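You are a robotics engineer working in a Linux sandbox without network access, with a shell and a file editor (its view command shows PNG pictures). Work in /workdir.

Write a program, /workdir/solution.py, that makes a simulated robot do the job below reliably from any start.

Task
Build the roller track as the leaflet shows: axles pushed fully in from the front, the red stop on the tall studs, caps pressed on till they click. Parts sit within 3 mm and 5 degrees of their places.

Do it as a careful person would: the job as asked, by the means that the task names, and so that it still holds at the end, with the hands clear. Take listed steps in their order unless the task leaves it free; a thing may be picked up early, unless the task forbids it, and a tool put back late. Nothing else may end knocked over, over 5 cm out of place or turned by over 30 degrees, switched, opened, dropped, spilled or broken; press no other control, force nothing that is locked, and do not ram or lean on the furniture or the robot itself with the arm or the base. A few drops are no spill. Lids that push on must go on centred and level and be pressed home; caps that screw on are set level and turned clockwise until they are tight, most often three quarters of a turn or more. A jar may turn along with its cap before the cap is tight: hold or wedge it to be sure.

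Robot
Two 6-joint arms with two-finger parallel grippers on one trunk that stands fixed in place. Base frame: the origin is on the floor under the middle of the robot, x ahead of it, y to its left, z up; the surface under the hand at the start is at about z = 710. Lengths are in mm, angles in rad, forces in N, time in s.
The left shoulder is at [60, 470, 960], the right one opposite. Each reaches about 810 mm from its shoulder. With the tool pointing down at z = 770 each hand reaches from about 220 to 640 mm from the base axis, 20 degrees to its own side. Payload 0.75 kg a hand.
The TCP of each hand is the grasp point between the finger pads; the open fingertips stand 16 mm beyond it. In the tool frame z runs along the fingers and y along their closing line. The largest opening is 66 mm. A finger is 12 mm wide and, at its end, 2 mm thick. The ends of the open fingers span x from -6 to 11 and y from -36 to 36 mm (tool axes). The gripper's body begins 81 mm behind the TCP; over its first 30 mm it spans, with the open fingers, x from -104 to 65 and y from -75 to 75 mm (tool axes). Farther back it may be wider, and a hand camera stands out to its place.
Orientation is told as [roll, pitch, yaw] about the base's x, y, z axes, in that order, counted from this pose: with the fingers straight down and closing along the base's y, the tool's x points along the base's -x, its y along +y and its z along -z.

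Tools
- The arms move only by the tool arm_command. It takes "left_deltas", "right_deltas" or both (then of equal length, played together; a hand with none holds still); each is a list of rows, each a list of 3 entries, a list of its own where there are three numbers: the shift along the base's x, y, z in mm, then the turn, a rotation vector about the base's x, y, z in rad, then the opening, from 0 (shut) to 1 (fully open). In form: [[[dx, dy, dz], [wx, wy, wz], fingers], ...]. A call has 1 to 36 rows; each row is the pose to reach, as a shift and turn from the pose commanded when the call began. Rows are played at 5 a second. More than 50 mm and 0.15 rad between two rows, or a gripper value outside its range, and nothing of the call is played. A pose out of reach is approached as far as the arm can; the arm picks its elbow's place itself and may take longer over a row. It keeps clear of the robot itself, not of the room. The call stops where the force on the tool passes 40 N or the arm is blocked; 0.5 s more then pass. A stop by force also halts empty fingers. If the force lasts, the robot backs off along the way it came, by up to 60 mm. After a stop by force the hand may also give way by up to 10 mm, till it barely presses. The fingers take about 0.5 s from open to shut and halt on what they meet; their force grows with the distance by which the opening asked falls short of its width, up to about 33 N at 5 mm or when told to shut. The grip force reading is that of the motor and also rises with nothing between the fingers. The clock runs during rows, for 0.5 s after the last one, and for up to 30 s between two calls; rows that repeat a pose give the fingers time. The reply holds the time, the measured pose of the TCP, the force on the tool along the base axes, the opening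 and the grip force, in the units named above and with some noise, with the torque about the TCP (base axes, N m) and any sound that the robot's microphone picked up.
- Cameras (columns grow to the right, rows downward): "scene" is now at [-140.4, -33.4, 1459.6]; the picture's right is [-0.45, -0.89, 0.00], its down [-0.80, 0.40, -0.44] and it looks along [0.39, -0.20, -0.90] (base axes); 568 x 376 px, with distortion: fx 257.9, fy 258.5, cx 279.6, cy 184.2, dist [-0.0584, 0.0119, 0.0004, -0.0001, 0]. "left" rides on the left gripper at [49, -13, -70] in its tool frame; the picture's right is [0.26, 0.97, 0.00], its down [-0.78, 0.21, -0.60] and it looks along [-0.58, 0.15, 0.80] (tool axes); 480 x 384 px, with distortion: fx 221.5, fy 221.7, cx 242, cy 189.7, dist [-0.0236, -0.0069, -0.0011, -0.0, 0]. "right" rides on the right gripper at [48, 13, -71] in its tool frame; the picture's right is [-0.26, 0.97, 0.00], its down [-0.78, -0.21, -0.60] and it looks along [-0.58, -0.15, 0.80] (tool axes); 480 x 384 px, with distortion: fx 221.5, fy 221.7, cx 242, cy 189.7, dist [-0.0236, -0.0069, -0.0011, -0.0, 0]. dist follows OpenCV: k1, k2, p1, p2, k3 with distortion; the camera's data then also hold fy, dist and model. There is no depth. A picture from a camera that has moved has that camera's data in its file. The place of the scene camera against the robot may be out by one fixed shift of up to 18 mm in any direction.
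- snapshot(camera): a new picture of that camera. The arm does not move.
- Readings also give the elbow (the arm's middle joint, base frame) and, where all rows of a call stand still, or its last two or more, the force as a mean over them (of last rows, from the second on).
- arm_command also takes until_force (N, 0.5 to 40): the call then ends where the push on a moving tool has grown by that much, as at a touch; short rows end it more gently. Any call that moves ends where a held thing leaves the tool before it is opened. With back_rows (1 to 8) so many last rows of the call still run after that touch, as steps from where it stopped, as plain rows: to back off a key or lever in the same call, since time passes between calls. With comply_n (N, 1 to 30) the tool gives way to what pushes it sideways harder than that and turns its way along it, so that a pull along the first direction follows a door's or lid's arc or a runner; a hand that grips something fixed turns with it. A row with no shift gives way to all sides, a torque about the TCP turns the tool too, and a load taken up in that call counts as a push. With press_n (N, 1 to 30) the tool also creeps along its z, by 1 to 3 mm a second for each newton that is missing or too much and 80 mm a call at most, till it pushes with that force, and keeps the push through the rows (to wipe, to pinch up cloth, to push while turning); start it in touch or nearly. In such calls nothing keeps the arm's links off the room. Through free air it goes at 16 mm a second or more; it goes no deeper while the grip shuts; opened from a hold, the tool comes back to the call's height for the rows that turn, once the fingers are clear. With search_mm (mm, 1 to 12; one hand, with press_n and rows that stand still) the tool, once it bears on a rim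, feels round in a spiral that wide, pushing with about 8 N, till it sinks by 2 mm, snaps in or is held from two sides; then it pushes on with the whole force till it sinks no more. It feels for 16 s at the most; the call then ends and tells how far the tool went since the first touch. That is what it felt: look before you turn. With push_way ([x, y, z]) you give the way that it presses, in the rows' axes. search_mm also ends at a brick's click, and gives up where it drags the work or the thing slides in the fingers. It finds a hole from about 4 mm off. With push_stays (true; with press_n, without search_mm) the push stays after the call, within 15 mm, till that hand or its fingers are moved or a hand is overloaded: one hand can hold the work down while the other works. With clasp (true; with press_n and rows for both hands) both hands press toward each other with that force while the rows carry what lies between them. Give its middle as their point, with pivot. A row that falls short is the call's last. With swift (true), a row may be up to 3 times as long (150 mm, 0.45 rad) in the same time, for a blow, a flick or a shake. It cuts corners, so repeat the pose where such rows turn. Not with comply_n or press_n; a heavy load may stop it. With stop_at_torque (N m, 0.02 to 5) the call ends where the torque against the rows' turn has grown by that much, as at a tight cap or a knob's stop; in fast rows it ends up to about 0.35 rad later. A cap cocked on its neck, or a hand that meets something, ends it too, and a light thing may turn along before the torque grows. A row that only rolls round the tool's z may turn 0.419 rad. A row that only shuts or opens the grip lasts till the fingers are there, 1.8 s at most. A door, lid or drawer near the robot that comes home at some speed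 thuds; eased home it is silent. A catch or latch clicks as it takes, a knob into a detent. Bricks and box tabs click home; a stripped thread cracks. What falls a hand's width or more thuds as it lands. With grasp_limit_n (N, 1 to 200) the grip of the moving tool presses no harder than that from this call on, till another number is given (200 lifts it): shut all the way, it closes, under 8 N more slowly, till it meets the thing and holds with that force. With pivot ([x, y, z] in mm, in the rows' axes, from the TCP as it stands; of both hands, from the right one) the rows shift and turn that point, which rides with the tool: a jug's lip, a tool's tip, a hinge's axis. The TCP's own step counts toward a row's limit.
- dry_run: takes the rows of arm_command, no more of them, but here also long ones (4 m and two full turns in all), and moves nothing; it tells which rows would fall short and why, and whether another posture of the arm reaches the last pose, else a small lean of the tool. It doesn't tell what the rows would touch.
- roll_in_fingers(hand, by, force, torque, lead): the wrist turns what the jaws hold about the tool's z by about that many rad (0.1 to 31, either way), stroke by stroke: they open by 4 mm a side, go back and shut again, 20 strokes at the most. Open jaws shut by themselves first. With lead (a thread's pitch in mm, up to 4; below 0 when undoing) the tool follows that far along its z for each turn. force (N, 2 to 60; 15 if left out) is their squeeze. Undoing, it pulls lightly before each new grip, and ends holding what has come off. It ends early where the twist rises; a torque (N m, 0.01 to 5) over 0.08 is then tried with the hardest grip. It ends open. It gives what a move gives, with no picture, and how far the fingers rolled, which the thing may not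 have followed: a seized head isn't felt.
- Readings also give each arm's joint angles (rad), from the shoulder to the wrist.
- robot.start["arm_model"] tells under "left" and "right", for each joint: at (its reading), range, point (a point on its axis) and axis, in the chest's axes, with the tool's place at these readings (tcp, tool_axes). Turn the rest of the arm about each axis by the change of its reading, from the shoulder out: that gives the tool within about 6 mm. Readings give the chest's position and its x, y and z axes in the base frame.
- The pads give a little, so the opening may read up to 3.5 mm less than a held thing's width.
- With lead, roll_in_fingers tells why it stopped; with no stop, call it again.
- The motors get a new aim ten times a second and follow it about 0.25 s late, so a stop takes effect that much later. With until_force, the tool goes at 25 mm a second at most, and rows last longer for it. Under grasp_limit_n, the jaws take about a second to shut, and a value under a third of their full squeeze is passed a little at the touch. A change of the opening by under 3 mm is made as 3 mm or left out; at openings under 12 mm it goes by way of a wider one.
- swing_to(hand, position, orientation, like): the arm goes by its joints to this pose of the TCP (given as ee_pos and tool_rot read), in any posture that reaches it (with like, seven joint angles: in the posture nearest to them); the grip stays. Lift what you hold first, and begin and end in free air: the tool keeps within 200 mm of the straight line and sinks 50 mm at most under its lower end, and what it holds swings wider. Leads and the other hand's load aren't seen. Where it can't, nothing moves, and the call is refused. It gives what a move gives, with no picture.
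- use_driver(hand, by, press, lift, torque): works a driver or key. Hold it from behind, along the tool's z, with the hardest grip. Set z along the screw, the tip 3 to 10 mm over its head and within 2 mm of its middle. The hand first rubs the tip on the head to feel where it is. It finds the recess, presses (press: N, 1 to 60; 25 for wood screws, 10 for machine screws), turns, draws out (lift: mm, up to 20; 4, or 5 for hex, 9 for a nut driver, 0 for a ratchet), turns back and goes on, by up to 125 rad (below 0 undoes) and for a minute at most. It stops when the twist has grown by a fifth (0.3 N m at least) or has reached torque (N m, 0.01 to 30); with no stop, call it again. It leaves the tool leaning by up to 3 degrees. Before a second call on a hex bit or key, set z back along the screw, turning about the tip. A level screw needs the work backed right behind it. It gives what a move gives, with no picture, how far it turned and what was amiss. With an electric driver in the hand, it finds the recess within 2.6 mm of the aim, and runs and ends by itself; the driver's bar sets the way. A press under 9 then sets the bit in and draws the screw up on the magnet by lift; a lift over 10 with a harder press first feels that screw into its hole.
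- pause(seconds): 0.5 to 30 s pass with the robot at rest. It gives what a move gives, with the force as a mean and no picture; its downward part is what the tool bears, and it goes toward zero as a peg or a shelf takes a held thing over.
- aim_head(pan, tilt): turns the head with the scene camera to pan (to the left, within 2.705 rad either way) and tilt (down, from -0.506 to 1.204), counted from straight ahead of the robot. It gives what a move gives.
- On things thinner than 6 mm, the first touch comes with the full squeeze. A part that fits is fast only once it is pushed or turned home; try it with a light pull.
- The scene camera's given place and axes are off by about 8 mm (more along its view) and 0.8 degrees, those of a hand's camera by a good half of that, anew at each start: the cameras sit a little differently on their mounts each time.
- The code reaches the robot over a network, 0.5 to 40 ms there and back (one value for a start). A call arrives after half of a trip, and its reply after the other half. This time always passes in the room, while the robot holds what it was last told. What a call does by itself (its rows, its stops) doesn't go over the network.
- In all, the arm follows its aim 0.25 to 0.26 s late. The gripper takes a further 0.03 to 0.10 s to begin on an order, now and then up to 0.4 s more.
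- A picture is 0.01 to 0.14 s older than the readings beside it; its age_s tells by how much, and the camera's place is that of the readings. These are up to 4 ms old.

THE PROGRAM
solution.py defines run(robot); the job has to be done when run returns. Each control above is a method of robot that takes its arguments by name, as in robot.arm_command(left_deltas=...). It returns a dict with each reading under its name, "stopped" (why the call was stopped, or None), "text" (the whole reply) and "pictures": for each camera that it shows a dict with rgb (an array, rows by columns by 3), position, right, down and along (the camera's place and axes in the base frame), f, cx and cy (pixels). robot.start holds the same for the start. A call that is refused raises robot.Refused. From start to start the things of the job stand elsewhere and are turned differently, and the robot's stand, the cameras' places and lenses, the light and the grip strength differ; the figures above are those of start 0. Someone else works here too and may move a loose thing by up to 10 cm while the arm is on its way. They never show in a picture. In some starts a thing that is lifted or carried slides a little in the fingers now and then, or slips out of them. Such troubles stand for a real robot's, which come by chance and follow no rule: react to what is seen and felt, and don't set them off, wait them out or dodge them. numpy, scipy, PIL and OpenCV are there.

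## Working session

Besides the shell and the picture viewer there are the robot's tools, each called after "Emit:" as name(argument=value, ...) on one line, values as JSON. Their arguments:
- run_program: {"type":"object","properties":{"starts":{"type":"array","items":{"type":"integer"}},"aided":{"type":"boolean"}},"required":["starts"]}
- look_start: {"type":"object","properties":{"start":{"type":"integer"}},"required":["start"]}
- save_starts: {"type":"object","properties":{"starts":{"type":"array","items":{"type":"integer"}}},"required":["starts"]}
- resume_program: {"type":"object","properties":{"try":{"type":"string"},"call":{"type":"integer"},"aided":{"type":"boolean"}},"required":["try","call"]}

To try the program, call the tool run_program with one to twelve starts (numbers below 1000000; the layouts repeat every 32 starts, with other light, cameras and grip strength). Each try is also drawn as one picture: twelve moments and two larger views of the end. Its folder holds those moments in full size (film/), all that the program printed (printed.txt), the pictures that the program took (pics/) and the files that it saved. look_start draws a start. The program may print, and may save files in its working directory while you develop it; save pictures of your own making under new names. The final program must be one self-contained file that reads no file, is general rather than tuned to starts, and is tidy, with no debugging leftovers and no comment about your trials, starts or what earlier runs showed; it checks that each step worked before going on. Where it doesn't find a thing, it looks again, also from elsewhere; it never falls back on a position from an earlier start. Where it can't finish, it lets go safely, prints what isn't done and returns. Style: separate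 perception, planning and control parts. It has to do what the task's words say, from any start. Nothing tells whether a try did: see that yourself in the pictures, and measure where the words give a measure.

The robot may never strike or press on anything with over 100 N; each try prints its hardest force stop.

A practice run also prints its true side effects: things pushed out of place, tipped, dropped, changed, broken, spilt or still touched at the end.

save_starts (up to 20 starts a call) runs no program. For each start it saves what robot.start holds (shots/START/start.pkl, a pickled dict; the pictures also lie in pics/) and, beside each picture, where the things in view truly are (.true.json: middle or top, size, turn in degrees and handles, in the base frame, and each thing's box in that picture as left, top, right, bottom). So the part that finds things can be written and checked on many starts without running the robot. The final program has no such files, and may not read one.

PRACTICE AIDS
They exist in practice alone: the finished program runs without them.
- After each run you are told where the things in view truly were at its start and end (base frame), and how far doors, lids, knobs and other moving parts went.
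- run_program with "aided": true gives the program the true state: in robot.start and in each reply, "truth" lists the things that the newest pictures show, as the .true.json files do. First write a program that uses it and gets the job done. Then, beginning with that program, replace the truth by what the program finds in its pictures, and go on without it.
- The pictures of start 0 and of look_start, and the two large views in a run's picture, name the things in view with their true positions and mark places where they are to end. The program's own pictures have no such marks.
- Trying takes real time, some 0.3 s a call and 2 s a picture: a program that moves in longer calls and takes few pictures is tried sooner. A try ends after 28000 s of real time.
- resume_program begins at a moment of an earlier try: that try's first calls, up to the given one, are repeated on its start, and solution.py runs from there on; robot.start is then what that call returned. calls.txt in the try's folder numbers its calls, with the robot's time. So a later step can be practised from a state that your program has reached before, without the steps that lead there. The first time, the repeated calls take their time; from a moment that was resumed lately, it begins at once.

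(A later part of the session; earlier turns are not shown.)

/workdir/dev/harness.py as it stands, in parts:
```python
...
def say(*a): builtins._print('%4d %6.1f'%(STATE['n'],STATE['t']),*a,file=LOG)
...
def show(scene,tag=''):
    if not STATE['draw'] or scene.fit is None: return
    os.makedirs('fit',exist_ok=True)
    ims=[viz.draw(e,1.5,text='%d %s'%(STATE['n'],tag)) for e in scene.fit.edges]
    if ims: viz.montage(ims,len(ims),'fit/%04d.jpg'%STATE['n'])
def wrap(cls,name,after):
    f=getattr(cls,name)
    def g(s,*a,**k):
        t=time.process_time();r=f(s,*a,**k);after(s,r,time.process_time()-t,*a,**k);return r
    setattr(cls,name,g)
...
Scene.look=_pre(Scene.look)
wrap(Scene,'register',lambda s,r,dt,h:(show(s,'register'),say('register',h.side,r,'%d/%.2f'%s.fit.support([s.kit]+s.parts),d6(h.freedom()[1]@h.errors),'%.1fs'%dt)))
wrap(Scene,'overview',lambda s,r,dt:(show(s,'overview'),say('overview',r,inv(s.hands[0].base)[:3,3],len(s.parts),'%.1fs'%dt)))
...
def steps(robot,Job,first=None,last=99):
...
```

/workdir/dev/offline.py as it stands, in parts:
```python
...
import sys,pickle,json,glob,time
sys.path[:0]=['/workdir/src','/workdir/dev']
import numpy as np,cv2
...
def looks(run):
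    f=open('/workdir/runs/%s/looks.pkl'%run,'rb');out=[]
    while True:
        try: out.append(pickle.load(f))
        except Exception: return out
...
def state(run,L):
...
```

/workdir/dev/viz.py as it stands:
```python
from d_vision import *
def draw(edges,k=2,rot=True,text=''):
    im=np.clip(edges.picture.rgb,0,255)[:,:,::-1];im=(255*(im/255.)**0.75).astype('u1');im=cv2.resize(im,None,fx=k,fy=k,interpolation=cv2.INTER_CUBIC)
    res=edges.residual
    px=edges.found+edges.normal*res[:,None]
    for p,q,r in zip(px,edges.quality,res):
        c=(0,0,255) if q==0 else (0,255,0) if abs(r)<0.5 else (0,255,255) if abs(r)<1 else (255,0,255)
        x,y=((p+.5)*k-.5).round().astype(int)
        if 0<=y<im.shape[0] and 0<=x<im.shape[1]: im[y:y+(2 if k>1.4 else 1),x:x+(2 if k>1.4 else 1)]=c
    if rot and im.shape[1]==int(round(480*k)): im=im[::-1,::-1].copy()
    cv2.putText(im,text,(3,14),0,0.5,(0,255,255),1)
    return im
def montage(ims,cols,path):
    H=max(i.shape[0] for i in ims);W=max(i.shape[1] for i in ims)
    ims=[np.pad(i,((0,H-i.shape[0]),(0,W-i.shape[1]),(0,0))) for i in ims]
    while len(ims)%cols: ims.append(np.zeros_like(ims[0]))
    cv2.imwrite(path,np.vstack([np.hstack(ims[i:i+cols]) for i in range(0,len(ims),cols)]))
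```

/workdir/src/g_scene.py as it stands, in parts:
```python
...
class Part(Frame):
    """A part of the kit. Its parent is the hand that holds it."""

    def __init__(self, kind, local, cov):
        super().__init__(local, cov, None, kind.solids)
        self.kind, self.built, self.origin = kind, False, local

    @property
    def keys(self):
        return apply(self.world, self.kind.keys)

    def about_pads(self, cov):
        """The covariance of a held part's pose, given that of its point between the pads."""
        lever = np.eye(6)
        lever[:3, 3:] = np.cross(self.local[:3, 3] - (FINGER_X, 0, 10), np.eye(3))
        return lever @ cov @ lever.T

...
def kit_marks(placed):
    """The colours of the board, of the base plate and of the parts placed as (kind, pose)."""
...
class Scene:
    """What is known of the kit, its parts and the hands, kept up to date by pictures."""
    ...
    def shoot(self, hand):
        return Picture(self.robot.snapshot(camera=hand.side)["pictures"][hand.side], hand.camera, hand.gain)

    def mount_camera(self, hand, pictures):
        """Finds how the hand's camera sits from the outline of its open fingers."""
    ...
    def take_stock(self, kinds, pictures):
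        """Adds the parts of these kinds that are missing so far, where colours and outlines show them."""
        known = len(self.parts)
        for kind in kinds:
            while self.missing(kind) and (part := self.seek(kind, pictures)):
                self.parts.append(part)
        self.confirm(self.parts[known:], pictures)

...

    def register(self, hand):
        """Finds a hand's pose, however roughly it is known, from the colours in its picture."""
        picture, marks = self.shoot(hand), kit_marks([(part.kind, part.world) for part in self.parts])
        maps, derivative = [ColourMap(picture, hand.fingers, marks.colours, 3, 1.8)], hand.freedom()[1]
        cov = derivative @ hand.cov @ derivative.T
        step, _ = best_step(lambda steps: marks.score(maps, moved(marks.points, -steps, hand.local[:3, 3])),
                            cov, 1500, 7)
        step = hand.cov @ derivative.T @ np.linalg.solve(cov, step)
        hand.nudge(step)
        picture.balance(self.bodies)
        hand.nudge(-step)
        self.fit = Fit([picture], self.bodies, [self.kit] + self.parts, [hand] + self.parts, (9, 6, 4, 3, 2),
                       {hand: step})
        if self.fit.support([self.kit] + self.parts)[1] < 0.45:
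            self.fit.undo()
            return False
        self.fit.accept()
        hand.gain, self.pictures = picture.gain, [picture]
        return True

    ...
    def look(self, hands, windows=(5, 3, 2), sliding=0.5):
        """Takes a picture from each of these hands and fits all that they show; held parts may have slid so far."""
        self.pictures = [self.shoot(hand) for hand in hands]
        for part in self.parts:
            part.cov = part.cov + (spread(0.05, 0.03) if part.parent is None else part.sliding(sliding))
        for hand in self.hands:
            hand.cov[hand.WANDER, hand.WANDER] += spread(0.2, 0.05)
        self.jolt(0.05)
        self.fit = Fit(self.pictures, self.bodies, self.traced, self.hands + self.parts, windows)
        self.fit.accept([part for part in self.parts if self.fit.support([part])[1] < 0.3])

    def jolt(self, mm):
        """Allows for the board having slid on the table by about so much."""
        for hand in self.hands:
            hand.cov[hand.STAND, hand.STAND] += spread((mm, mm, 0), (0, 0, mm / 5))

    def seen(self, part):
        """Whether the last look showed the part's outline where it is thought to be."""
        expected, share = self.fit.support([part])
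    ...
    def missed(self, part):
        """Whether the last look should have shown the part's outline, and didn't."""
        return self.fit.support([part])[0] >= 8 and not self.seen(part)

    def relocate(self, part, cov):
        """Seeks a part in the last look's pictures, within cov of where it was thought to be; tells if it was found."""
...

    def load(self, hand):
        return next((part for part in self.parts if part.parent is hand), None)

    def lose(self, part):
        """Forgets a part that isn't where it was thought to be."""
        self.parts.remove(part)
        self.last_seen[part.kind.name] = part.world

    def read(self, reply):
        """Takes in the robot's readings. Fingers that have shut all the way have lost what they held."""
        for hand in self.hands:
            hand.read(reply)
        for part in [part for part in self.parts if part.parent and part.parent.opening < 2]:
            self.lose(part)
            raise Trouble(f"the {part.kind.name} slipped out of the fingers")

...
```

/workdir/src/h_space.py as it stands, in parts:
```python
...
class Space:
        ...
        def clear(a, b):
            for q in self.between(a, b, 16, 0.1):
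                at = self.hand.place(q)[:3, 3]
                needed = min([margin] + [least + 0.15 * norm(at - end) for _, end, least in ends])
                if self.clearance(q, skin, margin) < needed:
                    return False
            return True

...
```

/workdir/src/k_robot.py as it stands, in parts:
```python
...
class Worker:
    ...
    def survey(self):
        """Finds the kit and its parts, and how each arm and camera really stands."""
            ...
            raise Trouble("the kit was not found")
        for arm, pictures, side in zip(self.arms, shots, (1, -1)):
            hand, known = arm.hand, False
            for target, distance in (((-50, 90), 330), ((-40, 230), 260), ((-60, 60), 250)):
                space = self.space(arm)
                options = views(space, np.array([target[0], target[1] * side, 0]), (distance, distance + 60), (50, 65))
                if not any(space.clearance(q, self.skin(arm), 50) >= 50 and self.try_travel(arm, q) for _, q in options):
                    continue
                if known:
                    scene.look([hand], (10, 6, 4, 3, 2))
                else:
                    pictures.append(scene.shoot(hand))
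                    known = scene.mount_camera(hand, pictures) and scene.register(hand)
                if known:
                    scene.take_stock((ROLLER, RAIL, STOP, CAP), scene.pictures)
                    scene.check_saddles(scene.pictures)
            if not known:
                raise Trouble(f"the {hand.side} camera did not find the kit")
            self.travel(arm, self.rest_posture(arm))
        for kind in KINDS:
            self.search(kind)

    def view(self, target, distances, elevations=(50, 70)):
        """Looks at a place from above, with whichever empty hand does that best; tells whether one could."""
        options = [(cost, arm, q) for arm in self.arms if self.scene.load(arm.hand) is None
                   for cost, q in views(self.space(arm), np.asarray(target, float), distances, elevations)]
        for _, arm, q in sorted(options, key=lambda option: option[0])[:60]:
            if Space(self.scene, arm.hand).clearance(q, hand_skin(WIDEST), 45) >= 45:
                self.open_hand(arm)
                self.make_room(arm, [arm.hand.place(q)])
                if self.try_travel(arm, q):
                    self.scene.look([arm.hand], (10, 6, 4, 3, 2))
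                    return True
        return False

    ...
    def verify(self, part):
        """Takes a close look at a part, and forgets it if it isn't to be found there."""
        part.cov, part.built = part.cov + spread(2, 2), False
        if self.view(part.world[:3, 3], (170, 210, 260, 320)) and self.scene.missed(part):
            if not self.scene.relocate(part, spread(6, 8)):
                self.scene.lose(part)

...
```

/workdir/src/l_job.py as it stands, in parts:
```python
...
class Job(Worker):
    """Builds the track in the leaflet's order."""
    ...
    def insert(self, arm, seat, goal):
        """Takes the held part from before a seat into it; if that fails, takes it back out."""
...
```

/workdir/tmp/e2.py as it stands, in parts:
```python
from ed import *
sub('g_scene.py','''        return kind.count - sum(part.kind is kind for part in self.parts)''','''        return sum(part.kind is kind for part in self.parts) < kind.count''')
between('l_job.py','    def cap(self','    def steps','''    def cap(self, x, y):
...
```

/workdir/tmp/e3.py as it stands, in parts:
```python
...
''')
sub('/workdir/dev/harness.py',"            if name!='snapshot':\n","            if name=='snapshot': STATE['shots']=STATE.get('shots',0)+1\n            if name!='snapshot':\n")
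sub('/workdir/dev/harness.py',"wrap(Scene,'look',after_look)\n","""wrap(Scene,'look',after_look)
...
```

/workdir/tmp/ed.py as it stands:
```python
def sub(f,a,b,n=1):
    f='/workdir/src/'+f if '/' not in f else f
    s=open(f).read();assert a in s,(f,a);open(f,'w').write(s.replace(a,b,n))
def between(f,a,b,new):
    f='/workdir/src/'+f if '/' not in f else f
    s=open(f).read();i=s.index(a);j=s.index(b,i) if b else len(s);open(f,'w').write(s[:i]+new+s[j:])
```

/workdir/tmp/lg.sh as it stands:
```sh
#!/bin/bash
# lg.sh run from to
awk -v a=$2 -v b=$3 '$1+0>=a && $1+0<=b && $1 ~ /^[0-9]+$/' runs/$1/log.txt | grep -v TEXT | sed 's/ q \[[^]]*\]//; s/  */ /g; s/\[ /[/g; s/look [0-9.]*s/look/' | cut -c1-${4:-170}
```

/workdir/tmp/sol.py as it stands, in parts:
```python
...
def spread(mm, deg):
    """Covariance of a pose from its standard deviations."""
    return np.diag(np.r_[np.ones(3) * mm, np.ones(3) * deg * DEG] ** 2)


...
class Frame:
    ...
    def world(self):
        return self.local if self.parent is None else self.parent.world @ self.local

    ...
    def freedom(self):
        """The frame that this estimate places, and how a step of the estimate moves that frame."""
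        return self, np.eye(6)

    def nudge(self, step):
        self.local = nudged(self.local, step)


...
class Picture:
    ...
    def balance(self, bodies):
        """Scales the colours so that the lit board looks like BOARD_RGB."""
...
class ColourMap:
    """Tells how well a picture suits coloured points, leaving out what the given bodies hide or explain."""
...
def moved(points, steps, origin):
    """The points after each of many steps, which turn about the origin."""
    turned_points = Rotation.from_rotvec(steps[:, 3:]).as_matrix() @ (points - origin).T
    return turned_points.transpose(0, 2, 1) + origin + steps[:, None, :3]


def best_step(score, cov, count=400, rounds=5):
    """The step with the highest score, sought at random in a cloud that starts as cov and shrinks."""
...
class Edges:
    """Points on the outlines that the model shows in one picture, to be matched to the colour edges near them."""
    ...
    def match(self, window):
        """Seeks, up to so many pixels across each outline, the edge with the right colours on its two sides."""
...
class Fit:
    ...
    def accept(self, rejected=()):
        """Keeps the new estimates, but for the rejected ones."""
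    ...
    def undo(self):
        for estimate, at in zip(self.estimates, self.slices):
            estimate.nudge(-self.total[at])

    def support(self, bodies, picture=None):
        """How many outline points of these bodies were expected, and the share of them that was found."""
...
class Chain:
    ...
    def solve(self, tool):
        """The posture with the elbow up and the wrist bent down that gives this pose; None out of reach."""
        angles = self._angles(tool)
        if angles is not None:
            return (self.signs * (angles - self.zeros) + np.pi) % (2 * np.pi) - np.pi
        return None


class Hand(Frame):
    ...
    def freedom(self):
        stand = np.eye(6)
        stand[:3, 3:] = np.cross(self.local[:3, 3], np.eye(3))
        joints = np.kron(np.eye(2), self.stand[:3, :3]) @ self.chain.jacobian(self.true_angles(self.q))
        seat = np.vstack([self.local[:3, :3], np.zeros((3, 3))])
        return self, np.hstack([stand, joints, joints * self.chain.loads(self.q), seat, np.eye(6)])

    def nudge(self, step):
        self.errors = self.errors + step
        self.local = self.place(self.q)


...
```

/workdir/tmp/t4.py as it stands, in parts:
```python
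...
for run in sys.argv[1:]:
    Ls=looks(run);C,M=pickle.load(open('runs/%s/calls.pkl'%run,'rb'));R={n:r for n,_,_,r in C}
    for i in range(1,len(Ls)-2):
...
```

```bash
cd /workdir; tmp/lg.sh 023_start51 0 40 200 | head -70; grep -h "register\|mount" runs/02[0-3]_*/log.txt | sed 's/  */ /g' | grep register | awk '{print $4,$5,$6}' | sort | tr '\n' ';'
```

```text
 0 0.0 === step 0 survey []
 5 3.0 seek roller [-16. 201. 14.3] 0.88
 5 3.0 seek roller [-16.5 315.7 14.6] 0.85
 5 3.0 seek roller [-15.4 256.7 15. ] 0.86
 5 3.0 seek roller [-129. 198.9 13.9] 0.82
 5 3.0 seek roller [-130.5 314.6 14.8] 0.87
 5 3.0 seek roller [-129.9 256.9 14.6] 0.86
 5 3.0 seek rail [-197.6 79.2 20.7] 0.72
 5 3.0 seek rail [-164. 7. 20.6] 0.46
 5 3.0 seek stop [107. 0.3 11.6] 0.67
 5 3.0 roller [-18.1 202.1 14.3] 14 1.0
 5 3.0 roller [-15.8 315.5 14.6] 11 0.82
 5 3.0 roller [-17.7 257. 15. ] 9 1.0
 5 3.0 roller [-132.1 199.6 13.9] 14 0.93
 5 3.0 roller [-130.6 313.8 14.8] 17 0.88
 5 3.0 roller [-130.9 255.9 14.6] 12 0.92
 5 3.0 rail [-195.7 80.4 20.7] 39 0.46
 5 3.0 rail [-163.4 2. 20.6] 43 0.95
 5 3.0 stop [103.9 1.6 11.6] 17 0.94
 5 3.0 overview True [524.4 -113.1 722. ] 9 4.5s
 6 10.6 move l 12 miss [-0.7 -0.4 0.4 -0. 0.1 0. ] F [-4.0, 5.2, -0.1] w 66.0
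 7 10.6 mount left True [55.8 -11.4 -70.1] 1.3s
 8 10.6 register left True 1228/0.83 [6.5 -7.6 1.9 0.5 -0.9 -1.4] 1.1s
 8 10.6 seek cap [78.4 177.2 9.4] 1.08
 8 10.6 seek cap [78.5 273.4 9.5] 1.14
 8 10.6 seek cap [63. 337.1 9.1] 1.04
 8 10.6 seek cap [78.5 224.9 9.3] 1.16
 8 10.6 cap [79.7 176. 9.4] 15 1.0
 8 10.6 cap [78.5 272.6 9.5] 21 1.0
 8 10.6 cap [61.4 336. 9.1] 23 0.91
 8 10.6 cap [79.1 225.1 9.2] 20 1.0
 8 10.6 axle [-114. -215. 12.3] 0 0.0
 8 10.6 axle [-114. -265. 12.3] 0 0.0
 8 10.6 axle [-114. -315. 12.3] 0 0.0
 8 10.6 axle [37.4 -215.5 12.5] 29 0.9
 8 10.6 axle [37.9 -264.8 12.2] 22 0.86
 8 10.6 axle [38. -315.1 12.4] 23 0.52
 9 15.9 move l 9 miss [0.4 -0.9 -1.2 0.1 -0. -0.2] F [-5.9, 4.3, -0.4] w 66.0
 10 15.9 look kit 1356/0.87 l [0.8 0.1 -0.3 0.1 -0.4 0.3]
 10 15.9 axle [-113.4 -215.5 12.6] 44 0.77
 10 15.9 axle [-114.1 -265.5 12.6] 46 0.78
 10 15.9 axle [-114.4 -316. 13. ] 46 0.43
 10 15.9 axle [38.2 -215.5 12.6] 33 0.91
 10 15.9 axle [37.4 -264.8 12.1] 33 0.97
 10 15.9 axle [37.7 -315. 12.3] 35 0.34
 11 18.3 move l 6 miss [1.8 1.7 0. 0.2 -0. 0.1] F [-4.8, 5.4, 1.1] w 66.0
 12 18.3 look kit 1237/0.81 l [-0.5 -0.1 -1. 0.1 0.1 -0.2]
 12 18.3 axle [-115.3 -315.9 12.9] 47 0.51
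 12 18.3 axle [38. -314.7 12.1] 29 0.48
 13 23.7 move l 22 miss [0.3 -3.1 0.4 -0.3 0. -0.1] F [4.3, -3.8, 0.7] w 66.0
 14 26.2 move r 9 miss [-1.7 -0.6 -0.8 0.1 -0. -0.2] F [-5.1, -2.5, -0.5] w 66.0
 15 26.2 mount right True [52.5 13.9 -71.2] 1.3s
 16 26.2 register right True 1134/0.56 [23.1 -20.4 16.9 3.2 6.3 -0.2] 1.6s
 16 26.2 axle [35.1 -311.9 11.8] 57 0.82
 17 31.1 move r 6 miss [2.3 0.3 1.3 0. 0.1 0.4] F [5.4, 2.5, -0.1] w 66.0
 18 31.1 look kit 846/0.38 r [0.2 2. -7.6 -0.6 0.6 0.5]
 19 33.3 move r 7 miss [0.1 0.2 -0.1 -0.3 0. 0.1] F [-4.8, -3.8, 0.5] w 66.0
 20 33.3 look kit 1208/0.78 r [-16.9 11.5 -8.6 -1.7 -4.1 0.6]
 21 36.7 move r 13 miss [-0.6 1.2 -0.8 -0.3 0.1 -0.2] F [5.4, 1.8, 1.4] w 66.0
 22 37.7 == checkpoint survey; resume call 22 cpu 13
 22 37.7 === step 1 rail [48]
 22 37.7 fetch 7.9 right [-189.7 86.4 20.7] [-112. 0. 21.]
 23 44.6 move r 24 miss [-1.3 -0.4 0.3 0. -0.1 -0. ] F [-3.1, -6.5, 2.0] w 66.0
 24 44.6 look kit 861/0.23 r [5.8 14.3 -11.1 -0.6 -2.4 -0.9]
 24 44.6 target rail 170/0.18 [0. -0. -0.]
 24 44.6 relocate rail 170 0.18 -> 127 0.82 score 0.72 [-22.5 3.3 -2. ] [-0.2 -0.7 -12.4]
 24 44.6 TROUBLE 0 the rail has moved
 24 44.6 fetch 12.7 right [-160.6 -0.1 20.5] None
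 25 48.3 move r 13 miss [0.5 -0.8 1.8 0. -0.3 -0.1] F [5.0, 4.3, -3.5] w 66.0
 26 48.3 look kit 692/0.42 r [-2.7 -5.8 -4.3 -2.5 -2.2 0.7]
left True 1018/0.76;left True 1061/0.83;left True 1097/0.98;left True 1116/0.88;left True 1130/0.87;left True 1142/0.84;left True 1143/0.86;left True 1162/0.85;left True 1171/0.92;left True 1176/0.88;left True 1199/0.94;left True 1200/0.97;left True 1201/0.95;left True 1214/0.91;left True 1217/0.90;left True 1225/0.95;left True 1226/0.89;left True 1228/0.83;left True 1228/0.89;left True 1229/0.90;left True 1229/0.90;left True 1237/0.89;left True 1244/0.90;left True 1247/0.98;left True 1249/0.86;left True 1251/0.94;left True 1253/0.94;left True 1257/0.90;left True 1260/0.93;left True 1267/0.96;left True 1274/0.86;left True 1281/0.92;left True 1290/0.89;left True 925/0.82;left True 934/0.84;left True 937/0.83;left True 937/0.89;left True 943/0.84;left True 943/0.85;left True 950/0.82;left True 964/0.83;right True 1048/0.48;right True 1075/0.61;right True 1076/0.87;right True 1079/0.92;right True 1113/0.88;right True 1134/0.56;right True 1140/0.92;right True 1140/0.96;right True 1144/0.94;right True 1144/0.96;right True 1145/0.91;right True 1158/0.96;right True 1199/0.87;right True 1241/0.91;right True 1243/0.94;right True 1289/0.88;right True 1295/0.95;right True 1323/0.91;right True 1336/0.85;right True 1351/0.87;right True 1389/0.84;right True 1424/0.84;right True 880/0.94;right True 950/0.81;right True 951/0.83;
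```

```bash
cd /workdir; cp -r src tmp/src_ctx6; cat > dev/tape.py <<'EOF'
"""Replays a run's first calls offline, whatever is asked."""
from offline import *
class Tape(Fake):
    class Refused(Exception): pass
    def __init__(s,run):
        super().__init__(run);s.calls=pickle.load(open('/workdir/runs/%s/calls.pkl'%run,'rb'))[0];s.k=0
    def __getattr__(s,name):
        if name.startswith('__'): raise AttributeError(name)
        def call(**k):
            n,nm,_,r=s.calls[s.k];s.k+=1;assert nm==name,(nm,name);return r
        return call
def quiet():
    for m in list(sys.modules.values()):
        if getattr(m,'__file__',None) and '/workdir/src' in m.__file__: m.print=lambda *a,**k:None
def dump(s):
    return dict(parts=[(p.kind.name,p.local,p.cov,p.parent and p.parent.side,p.built) for p in s.parts],
              hands=[(h.errors,h.cov,h.q,h.opening,h.base,h.camera.local,h.gain) for h in s.hands],shot=s.robot.at)
EOF
cat > tmp/r1.py <<'EOF'
import sys;sys.path.insert(0,'/workdir/dev')
from tape import *
quiet()
cases=[]
class Done(Exception): pass
old=Scene.register
def reg(s,h):
    L=dump(s);L['sides']=[h.side];r=old(s,h);cases.append((s.robot.run,L));print(s.robot.run,h.side,r,'%d/%.2f'%s.fit.support([s.kit]+s.parts),end='; ')
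    if h.side=='right': raise Done
    return r
Scene.register=reg
for d in sorted(glob.glob('/workdir/runs/02[0-3]_*')):
    run=d.split('/')[-1]
    if not os.path.exists(d+'/calls.pkl') or 'resumed' in open(d+'/log.txt').read(300): continue
    try: Job(Tape(run)).survey()
    except Done: pass
    except Exception as e: print(run,'ERR',repr(e)[:60],end='; ')
pickle.dump(cases,open('tmp/regcases.pkl','wb'))
EOF
time PYTHONPATH=$PYTHONPATH:tmp python3 tmp/r1.py
```

```text
020_start1 left True 1235/0.95; 020_start1 right True 1252/0.93; 020_start10 left True 1215/0.95; 020_start10 right True 1145/0.92; 020_start11 left True 1178/0.97; 020_start11 right True 874/0.94; 020_start14 left True 1258/0.90; 020_start14 right True 1158/0.95; 020_start19 left True 1120/0.92; 020_start19 right True 1245/0.91; 020_start2 left True 1066/0.89; 020_start2 right False 950/0.13; 020_start21 left True 1131/0.96; 020_start21 right True 903/0.81; 020_start3 left True 1002/0.90; 020_start3 right True 1315/0.91; 020_start4 left True 1277/0.95; 020_start4 right True 1333/0.89; 020_start5 left True 1192/0.97; 020_start5 right False 1188/0.41; 020_start6 left True 1234/0.94; 020_start6 right False 483/0.10; 020_start7 left True 936/0.91; 020_start7 right True 1307/0.95; 021_start14 left True 1252/0.95; 021_start14 right True 1154/0.96; 021_start21 left True 1128/0.97; 021_start21 right True 963/0.50; 021_start46 left True 1254/0.94; 021_start46 right True 1337/0.87; 021_start53 left True 1132/0.90; 021_start53 right True 1070/0.90; 022_start14 left True 1252/0.98; 022_start14 right True 1136/0.94; 022_start21 left True 1131/0.95; 022_start21 right True 952/0.49; 022_start46 left True 1272/0.95; 022_start46 right True 1389/0.86; 023_start33 left True 1267/0.96; 023_start33 right True 1144/0.96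; 023_start34 left True 1199/0.94; 023_start34 right True 1323/0.91; 023_start35 left True 1247/0.98; 023_start35 right True 1289/0.88; 023_start37 left True 1097/0.98; 023_start37 right True 1145/0.91; 023_start38 left True 1200/0.97; 023_start38 right True 1079/0.92; 023_start41 left True 1201/0.95; 023_start41 right True 1048/0.48; 023_start42 left True 1281/0.92; 023_start42 right True 1199/0.87; 023_start51 left True 1228/0.83; 023_start51 right True 1134/0.56; 
real	6m23.182s
user	5m57.523s
sys	0m11.569s
```

```bash
cd /workdir; cat dev/viz.py; cat > tmp/r2.py <<'EOF'
import sys;sys.path.insert(0,'/workdir/dev')
from tape import *
quiet()
cases=pickle.load(open('tmp/regcases.pkl','rb'))
ims=[]
for run,L in cases:
    if run in ('020_start2','020_start6','023_start41') and L['sides']==['right']:
        s,(h,)=state(run,L);pic=s.shoot(h);e=Edges(pic,s.bodies,[s.kit]+s.parts).match(3);e.quality[:]=1;ims.append(viz.draw(e,1,text=run+' prior'))
        s,(h,)=state(run,L);s.register(h);ims.append(viz.draw(s.fit.edges[0],1,text=run+' fit'))
viz.montage(ims[::2]+ims[1::2],3,'tmp/m.png')
EOF
time PYTHONPATH=$PYTHONPATH:tmp python3 tmp/r2.py
```

```text
from d_vision import *
def draw(edges,k=2,rot=True,text=''):
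    im=np.clip(edges.picture.rgb,0,255)[:,:,::-1];im=(255*(im/255.)**0.75).astype('u1');im=cv2.resize(im,None,fx=k,fy=k,interpolation=cv2.INTER_CUBIC)
    res=edges.residual
    px=edges.found+edges.normal*res[:,None]
    for p,q,r in zip(px,edges.quality,res):
        c=(0,0,255) if q==0 else (0,255,0) if abs(r)<0.5 else (0,255,255) if abs(r)<1 else (255,0,255)
        x,y=((p+.5)*k-.5).round().astype(int)
        if 0<=y<im.shape[0] and 0<=x<im.shape[1]: im[y:y+(2 if k>1.4 else 1),x:x+(2 if k>1.4 else 1)]=c
    if rot and im.shape[1]==int(round(480*k)): im=im[::-1,::-1].copy()
    cv2.putText(im,text,(3,14),0,0.5,(0,255,255),1)
    return im
def montage(ims,cols,path):
    H=max(i.shape[0] for i in ims);W=max(i.shape[1] for i in ims)
    ims=[np.pad(i,((0,H-i.shape[0]),(0,W-i.shape[1]),(0,0))) for i in ims]
    while len(ims)%cols: ims.append(np.zeros_like(ims[0]))
    cv2.imwrite(path,np.vstack([np.hstack(ims[i:i+cols]) for i in range(0,len(ims),cols)]))
real	0m6.773s
user	0m5.938s
sys	0m0.642s
```

View /workdir/tmp/m.png

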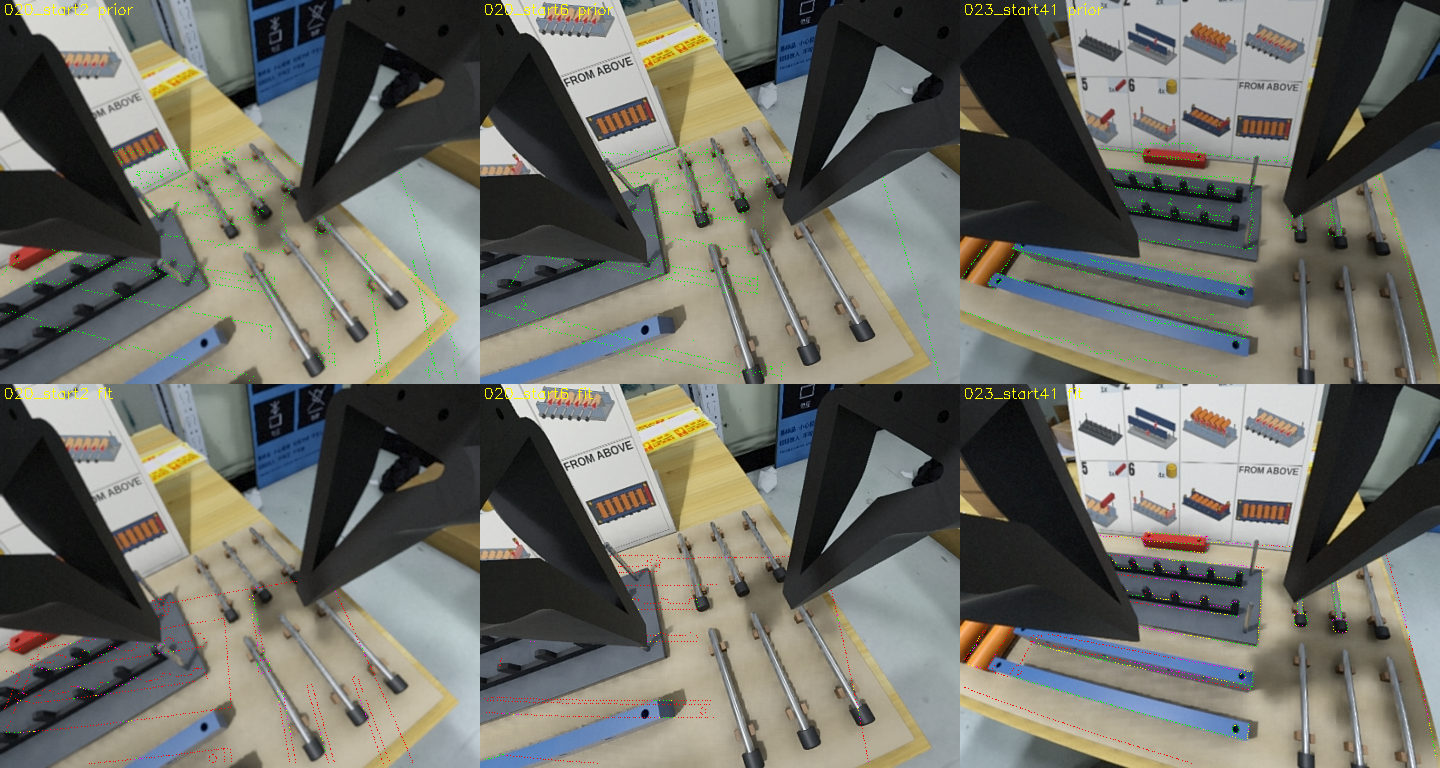

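```bash
cd /workdir; cat > tmp/r3.py <<'EOF'
import sys;sys.path.insert(0,'/workdir/dev')
from tape import *
for d in sorted(glob.glob('/workdir/runs/02[0-3]_*')):
    run=d.split('/')[-1]
    if not os.path.exists(d+'/calls.pkl') or 'resumed' in open(d+'/log.txt').read(300): continue
    Ls=looks(run)
    if len(Ls)<100: continue
    a=Ls[2]['hands'][0][0];l,r=(h[0] for h in Ls[-1]['hands']);r1=Ls[6]['hands'][1][0]
    f=lambda e:np.r_[e[:3],e[5]/DEG]
    print(run,'left early',f(a),'right early',f(r1),'right late',f(r),'zeros',r[6:12]*1e3)
EOF
PYTHONPATH=$PYTHONPATH:tmp python3 tmp/r3.py | sed 's/  */ /g'
```

```text
020_start1 left early [-0.7 -2.5 0.7 -0.4] right early [-6.3 1.5 0.1 0.1] right late [-8. -0.2 -7.2 0. ] zeros [ 0.2 -9.7 -1.4 -23.9 -31.3 -5.4]
020_start10 left early [ 0.6 -2. 0.8 -0.2] right early [-3.6 1.2 0.3 0.4] right late [-4.2 -0.1 -7.3 0.1] zeros [ 4.7 -12.7 0.1 3.8 -11.9 23.5]
020_start11 left early [22.3 -0. 2.4 0.8] right early [14.2 -5.6 2.6 -0. ] right late [15. -6.8 0.6 0. ] zeros [ -1.6 4.1 3.5 -12.2 1.1 -14.8]
020_start19 left early [10.5 -8.5 1.1 -0.5] right early [17.9 -7.1 3.3 -0.2] right late [18. -7. 1.4 -0.1] zeros [-6.8 3.2 4.6 14. 19.2 -7.7]
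020_start3 left early [10.6 23.1 3.9 0.5] right early [ 5.8 9.9 -0.9 -0.7] right late [ 3.2 10.7 -2.4 -0.6] zeros [ -5. -4.4 -5.9 46.7 -4.2 -51. ]
020_start4 left early [18. 1.7 0.9 0.2] right early [12.4 2.7 -0.1 0.4] right late [11.9 0.4 0.2 0.4] zeros [ 3. -2.4 10.2 -23.9 16.7 -14.7]
020_start5 left early [-1.2 11.9 -0.3 0.3] right early [-7.6 5.4 1.8 -0.5] right late [-9.9 5.1 -4.6 -0.4] zeros [ 1. -5.8 -3.8 -6.1 -36.7 21. ]
021_start14 left early [-8.9 2.6 -2. -0.5] right early [-3.7 -0.7 3.3 -1. ] right late [-5.5 -0.6 -3. -1. ] zeros [ -4.9 -8.9 7.8 35.2 -15.3 19.1]
021_start21 left early [-3.4 5.2 0.5 1. ] right early [ 5. -3.4 4.3 -0.2] right late [ 4.2 -5.2 9. 0.1] zeros [ 4. 13.3 -12. 53.3 -11.3 6.7]
021_start46 left early [ 0.6 2.6 -1. -0.5] right early [ 6.6 -0.2 1. -0.7] right late [ 6.1 -1.4 -3.9 -1. ] zeros [ -4.7 -13.3 11.2 36.4 -18.2 33.1]
021_start53 left early [16.5 -2.1 -1.4 0.7] right early [18.1 -4.9 1.1 0.2] right late [20.4 -9.2 1.6 -0. ] zeros [ -4.9 14.6 -14.7 55.8 -9.3 6.8]
022_start21 left early [-1.8 5.8 0.4 1.2] right early [ 4. -3. 6.6 0.1] right late [ 4.5 -2.4 4.2 0.3] zeros [ -1. 3.8 -10.2 56.9 -11. 0.5]
022_start46 left early [ 0.4 0.5 -1. -0.7] right early [ 6. 0.3 2. -0.8] right late [ 6.4 -0.9 0.6 -1.1] zeros [ -6.7 -7. 3.2 36.5 -19. 28.1]
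023_start33 left early [-4.5 5.2 1.1 -0.4] right early [-9.6 6.7 -1.6 -0. ] right late [-9.9 11.5 -1.3 0.6] zeros [ 1.8 2.1 -2.6 -27. -31.6 1.5]
023_start34 left early [ 8.3 -7.1 -0.9 -1.1] right early [ 4.8 -4.5 -1.7 -0.8] right late [ 3.7 -5.3 -5.5 -0.8] zeros [ -5.7 -1.4 -13.4 1.1 16.7 -80.8]
023_start35 left early [25.4 13.6 2.2 -0.4] right early [11.3 -0.3 0.6 -1.5] right late [11.1 0.3 -5.4 -1.7] zeros [-14.9 -7.1 -4.5 47.9 -4.1 -51.7]
023_start37 left early [-8.5 -0. -0.2 0.9] right early [-15.2 -6.4 -1. -0. ] right late [-17. -6.5 -4.9 0.2] zeros [ 1.1 -7.1 -1.9 -7.9 -38.3 30.1]
023_start42 left early [10.5 -1.5 1.3 0.1] right early [10.1 4. -0.4 0.6] right late [ 8.2 3.9 -5.4 0.6] zeros [ 3.2 -9.3 -2.5 4.3 -10.3 21.6]
```

```bash
cd /workdir; cat tmp/ed.py; for r in 023_start34 023_start37 023_start35 023_start42 023_start33 023_start38; do grep " look " runs/$r/log.txt | sed 's/.*kit \([0-9]*\)\/\([0-9.]*\).*/\1 \2/' | python3 -c "
import sys,numpy as np
a=np.loadtxt(sys.stdin);print('$r',len(a),np.percentile(a[:,1],[0,1,5,25,50]).round(2),np.percentile(a[:,0],[0,5,50]))"; done
```

```text
def sub(f,a,b,n=1):
    f='/workdir/src/'+f if '/' not in f else f
    s=open(f).read();assert a in s,(f,a);open(f,'w').write(s.replace(a,b,n))
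def between(f,a,b,new):
    f='/workdir/src/'+f if '/' not in f else f
    s=open(f).read();i=s.index(a);j=s.index(b,i) if b else len(s);open(f,'w').write(s[:i]+new+s[j:])
023_start34 294 [0.55 0.6  0.67 0.73 0.78] [ 89.   214.75 869.5 ]
023_start37 353 [0.6  0.64 0.72 0.78 0.82] [112.  238.2 997. ]
023_start35 352 [0.48 0.64 0.7  0.76 0.8 ] [  93.   226.6 1054.5]
023_start42 263 [0.6  0.65 0.7  0.76 0.82] [ 279.   367.2 1020. ]
023_start33 428 [0.49 0.63 0.72 0.77 0.81] [218.   410.05 929.5 ]
023_start38 40 [0.69 0.7  0.73 0.84 0.84] [ 288.   459.9 1662. ]
```

```bash
cd /workdir; cat > tmp/e1.py <<'EOF'
from ed import *
between('g_scene.py','    def register(self, hand):','    @property\n    def traced','''    def register(self, hand, picture, needed):
        """Finds a hand's pose, however roughly it is known, from its picture; tells if that shows enough outlines."""
        standing, derivative = self.standing, hand.freedom()[1]
        marks = kit_marks([(part.kind, part.world) for part in standing[1:]])
        screens = [body for body in self.bodies if body not in standing + [self.room]]
        maps, cov = [ColourMap(picture, screens, marks.colours, 3, 1.8)], derivative @ hand.cov @ derivative.T

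        def fit_from(step, windows):
            hand.nudge(step)
            picture.balance(self.bodies)
            hand.nudge(-step)
            return Fit([picture], self.bodies, standing, [hand] + standing[1:], windows, {hand: step})

        best = None
        for caution in (0.01, 1, 0.003, 0.03, 0):
            def score(steps):
                doubt = (steps.T * np.linalg.solve(cov, steps.T)).sum(0)
                return marks.score(maps, moved(marks.points, -steps, hand.local[:3, 3])) - caution * doubt

            step = hand.cov @ derivative.T @ np.linalg.solve(cov, best_step(score, cov, 1000, 7)[0])
            fit = fit_from(step, (12, 9, 6, 4, 3, 2))
            fit.undo()
            print("  register", caution, "%d/%.2f" % fit.support(standing), derivative @ fit.total[fit.slices[0]])  # dev
            if fit.support(standing)[1] > needed:
                needed, best = fit.support(standing)[1], fit.total[fit.slices[0]]
                if needed > 0.85:
                    break
        if best is not None:
            self.fit = fit_from(best, (6, 4, 3, 2))
            self.fit.accept()
            hand.gain = picture.gain
        return best is not None

    @property
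    def standing(self):
        return [self.kit] + [part for part in self.parts if part.parent is None]

''')
sub('g_scene.py','''        self.fit = Fit(self.pictures, self.bodies, self.traced, self.hands + self.parts, windows)
        self.fit.accept(''','''        fit = Fit(self.pictures, self.bodies, self.traced, self.hands + self.parts, windows)
        supports = [fit.support(self.standing, picture) for picture in self.pictures]
        if any(expected > 120 and share < 0.5 for expected, share in supports):
            fit.undo()
            for hand, picture, (expected, share) in zip(hands, self.pictures, supports):
                if expected > 120 and share < 0.5:
                    self.reorient(hand, picture, max(share + 0.15, 0.55))
            fit = Fit(self.pictures, self.bodies, self.traced, self.hands + self.parts, windows)
        self.fit = fit
        self.fit.accept(''')
sub('g_scene.py','''    def jolt(self, mm):''','''    def reorient(self, hand, picture, needed):
        """Finds a hand anew whose picture doesn't suit the model, as after the board has been pushed."""
        known, hand.cov = hand.cov, hand.cov + 0.3 * hand.prior
        if self.register(hand, picture, needed):
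            self.jolt(5)
        else:
            hand.cov = known

    def jolt(self, mm):''')
sub('k_robot.py','''                    pictures.append(scene.shoot(hand))
                    known = scene.mount_camera(hand, pictures) and scene.register(hand)
''','''                    scene.pictures = [scene.shoot(hand)]
                    pictures += scene.pictures
                    known = scene.mount_camera(hand, pictures) and scene.register(hand, pictures[-1], 0.65)
''')
sub('/workdir/dev/harness.py',"wrap(Scene,'register',lambda s,r,dt,h:(show(s,'register'),say('register',h.side,r,'%d/%.2f'%s.fit.support([s.kit]+s.parts),","wrap(Scene,'register',lambda s,r,dt,h,*a:(show(s,'register'),say('register',h.side,r,")
EOF
PYTHONPATH=$PYTHONPATH:tmp python3 tmp/e1.py
cat > tmp/r4.py <<'EOF'
import sys;sys.path.insert(0,'/workdir/dev')
from tape import *
import g_scene
quiet();out=[]
g_scene.print=lambda *a:out.append(a[2][-4:])
cases=pickle.load(open('tmp/regcases.pkl','rb'));rng=np.random.default_rng(1)
for run,L in cases:
    if L['sides']==['right'] and run not in('020_start2','020_start5','020_start6') and (run>'021'):
      for k in range(2):
        s,(h,)=state(run,L)
        if k:
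            e=np.zeros(27);e[:6]=rng.normal(size=6)*(15,15,8,.005,.005,.02);h.nudge(e)
        pic=s.shoot(h);out.clear();t=time.time();r=s.register(h,pic,0.65);print(run[2:] if not k else '   |',r,' '.join(out),'->%.2f'%(s.fit.support(s.standing)[1] if r else 0),end='\n' if k else '')
EOF
time PYTHONPATH=$PYTHONPATH:tmp python3 tmp/r4.py
```

```text
1_start14 True 0.96 ->0.97   | True 0.96 ->0.96
1_start21 True 0.91 ->0.90   | True 0.91 ->0.91
1_start46 True 0.87 ->0.87   | True 0.87 ->0.87
1_start53 True 0.89 ->0.89   | True 0.89 ->0.89
2_start14 True 0.95 ->0.94   | True 0.95 ->0.94
2_start21 True 0.91 ->0.91   | True 0.91 ->0.91
2_start46 True 0.87 ->0.86   | True 0.87 ->0.85
3_start33 True 0.96 ->0.96   | True 0.96 ->0.96
3_start34 True 0.91 ->0.91   | True 0.91 ->0.91
3_start35 True 0.88 ->0.88   | True 0.88 ->0.88
3_start37 True 0.90 ->0.90   | True 0.90 ->0.90
3_start38 True 0.92 ->0.92   | True 0.92 ->0.92
3_start41 True 0.94 ->0.94   | True 0.94 ->0.94
3_start42 True 0.87 ->0.87   | True 0.87 ->0.87
3_start51 True 0.78 0.77 0.77 0.77 0.57 ->0.78   | True 0.77 0.67 0.77 0.78 0.73 ->0.78
real	1m2.003s
user	0m56.597s
sys	0m4.257s
```

```bash
cd /workdir; python3 - <<'EOF'
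import cv2,numpy as np
a=cv2.imread('runs/023_start51/fit/0005.jpg');b=cv2.imread('runs/023_start51/fit/0008.jpg');c=cv2.imread('runs/023_start51/fit/0012.jpg')
H=max(i.shape[0] for i in(a,b))
cv2.imwrite('tmp/m.png',np.hstack([np.pad(i,((0,H-i.shape[0]),(0,0),(0,0))) for i in(a,b)]))
EOF
```

```text
(no output)
```

View /workdir/tmp/m.png

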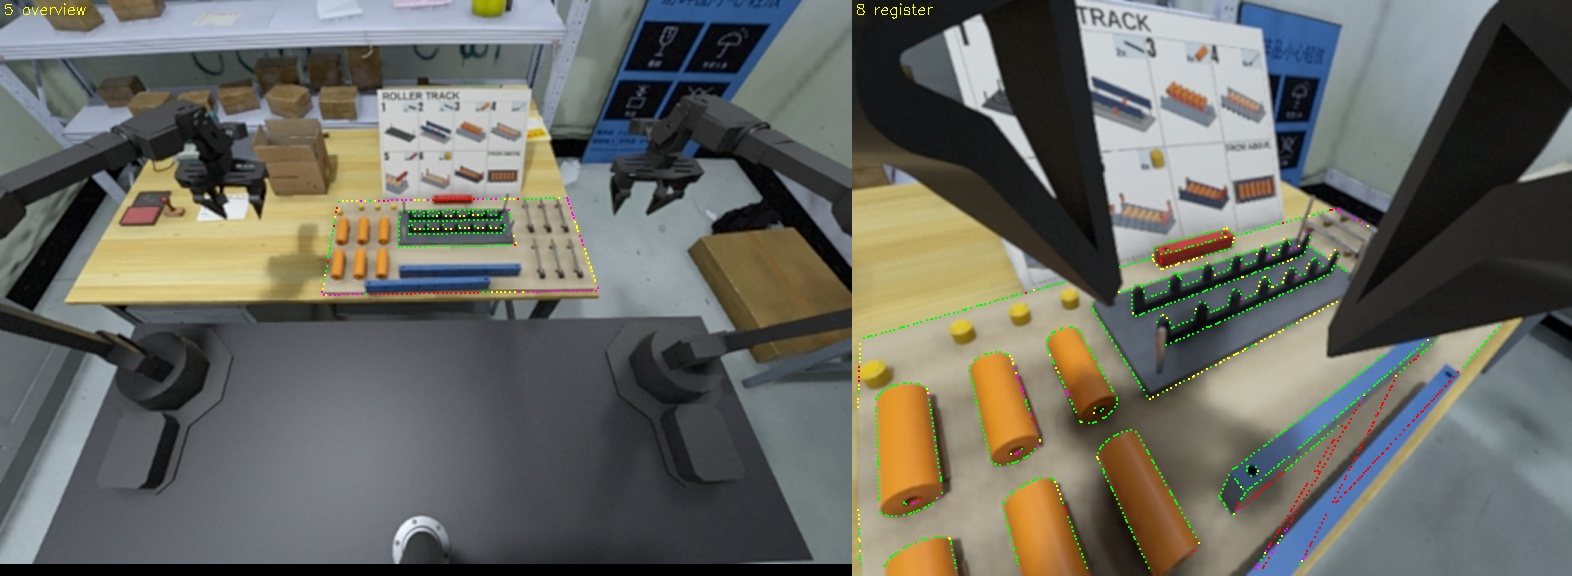

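```bash
cd /workdir; cat > tmp/e1.py <<'EOF'
from ed import *
sub('g_scene.py','''    def load(self, hand):''','''    def audit(self):
        """Seeks anew, or forgets, the loose parts that the last look should have shown clearly, and didn't."""
        for part in self.standing[1:]:
            expected, share = self.fit.support([part])
            if not part.built and expected >= 30 and share < (0.15 if part.kind is AXLE else 0.35):
                if not self.relocate(part, spread((10, 10, 1), (1, 1, 10))):
                    self.lose(part)

    def load(self, hand):''')
sub('k_robot.py','''                if known:
                    scene.take_stock(''','''                if known:
                    scene.audit()
                    scene.take_stock(''')
sub('k_robot.py','''                    self.scene.look([arm.hand], (10, 6, 4, 3, 2))
                    return True''','''                    self.scene.look([arm.hand], (10, 6, 4, 3, 2))
                    self.scene.audit()
                    return True''')
sub('k_robot.py','''        if self.view(part.world[:3, 3], (170, 210, 260, 320)) and self.scene.missed(part):
''','''        if self.view(part.world[:3, 3], (170, 210, 260, 320)) and part in self.scene.parts and self.scene.missed(part):
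''')
EOF
PYTHONPATH=$PYTHONPATH:tmp python3 tmp/e1.py; cat tmp/t13.py; PYTHONPATH=$PYTHONPATH:tmp python3 tmp/t13.py 020 023 | cut -c1-200; f=$(ls shots/*/pics/*right*.true.json shots/*/*.true.json 2>/dev/null | head -1); python3 -c "
import json;d=json.load(open('$f'));print(str(d)[:900])"
```

```text
import sys,glob,re,numpy as np
np.set_printoptions(precision=1,suppress=True,linewidth=200)
def vec(l): return np.array(l[l.index('[')+1:l.index(']')].split(),float)
for pat in sys.argv[1:]:
  for f in sorted(glob.glob('runs/%s*/log.txt'%pat)):
    L=open(f).read().splitlines();step='';rows=[];last=None;pend=None
    for l in L:
        if ' === step' in l: step=l.split()[5];first=True
        if 'TROUBLE' in l: first=True
        if step!='axle': continue
        if re.search(r'move . 20 miss',l) and first and last is not None and abs(last[0])<5: pend=last
        if ' keys ' in l:
            last=vec(l)
            if pend is not None:
                ok=last[0]>-2.8 and last[3]>-2.8;rows.append(np.r_[ok,pend[1:3],last[:3]]);pend=None;first=not ok
    if rows:
        r=np.array(rows);ok=r[:,0]>0
        print(f[5:-8],'ok',ok.sum(),'pre',r[ok,1:3].mean(0),'post',r[ok,3:].mean(0),'| bad',(~ok).sum(),*(('pre',r[~ok,1:3].mean(0),'post',r[~ok,3:].mean(0)) if (~ok).any() else ()))
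020_start1 ok 6 pre [-0.1 -0.8] post [0.1 0.1 2.9] | bad 2 pre [-0.1  1. ] post [-6.2  0.7 -4.3]
020_start10 ok 6 pre [ 0.2 -0.3] post [-0.5 -0.8 -0.3] | bad 0
020_start11 ok 3 pre [0.6 1.9] post [-0.3  0.1 -0.6] | bad 0
020_start4 ok 6 pre [ 0.5 -0.6] post [ 0.1 -0.8 -0.4] | bad 0
020_start5 ok 6 pre [ 0.6 -0.6] post [ 0.3 -0.1 -0.5] | bad 0
023_start33 ok 5 pre [ 0.3 -1.1] post [-0.1 -0.6 -0.4] | bad 58 pre [ 0.1 -0.1] post [-5.   0.4 -2.5]
023_start34 ok 6 pre [ 0.3 -0.9] post [ 0.1  0.1 -1.1] | bad 0
023_start35 ok 6 pre [0.6 0.5] post [-0.9 -0.4 -0.2] | bad 9 pre [-0.  -0.3] post [-5.2 -0.1 -2.6]
023_start37 ok 6 pre [ 0.  -0.4] post [-0.3  0.3  0.4] | bad 9 pre [-0.2 -0.8] post [-4.7  0.8 -2.6]
023_start42 ok 6 pre [-0.   0.3] post [-0.6 -0.2 -0. ] | bad 7 pre [-0.2 -0.2] post [-4.4 -0.1 -2.6]
{'time_s': 0.0, 'things': [{'name': 'blue side rail', 'centre': [308.0, -255.0, 743.0], 'size': [310.0, 14.0, 42.0], 'yaw': -90.0, 'tilt': 0, 'foot_top_z': [722.0, 764.0], 'box': [80, -24, 232, 34]}, {'name': 'blue side rail', 'centre': [356.0, -255.0, 743.0], 'size': [310.0, 14.0, 42.0], 'yaw': -90.0, 'tilt': 0, 'foot_top_z': [722.0, 764.0], 'box': [105, -21, 354, 74]}, {'name': 'orange roller', 'centre': [339.0, 61.0, 737.0], 'size': [30.0, 30.0, 80.0], 'yaw': -90.0, 'tilt': 90, 'foot_top_z': [721.0, 753.0]}, {'name': 'headed axle', 'centre': [354.0, -470.0, 734.0], 'size': [16.0, 16.0, 127.0], 'yaw': -90.0, 'tilt': 90, 'foot_top_z': [725.0, 743.0], 'box': [40, 26, 112, 122]}, {'name': 'orange roller', 'centre': [339.0, 3.0, 737.0], 'size': [30.0, 30.0, 80.0], 'yaw': -90.0, 'tilt': 90, 'foot_top_z': [721.0, 753.0]}, {'name': 'headed axle', 'centre': [354.0, -520.0, 734.0], 'size': [16.
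```

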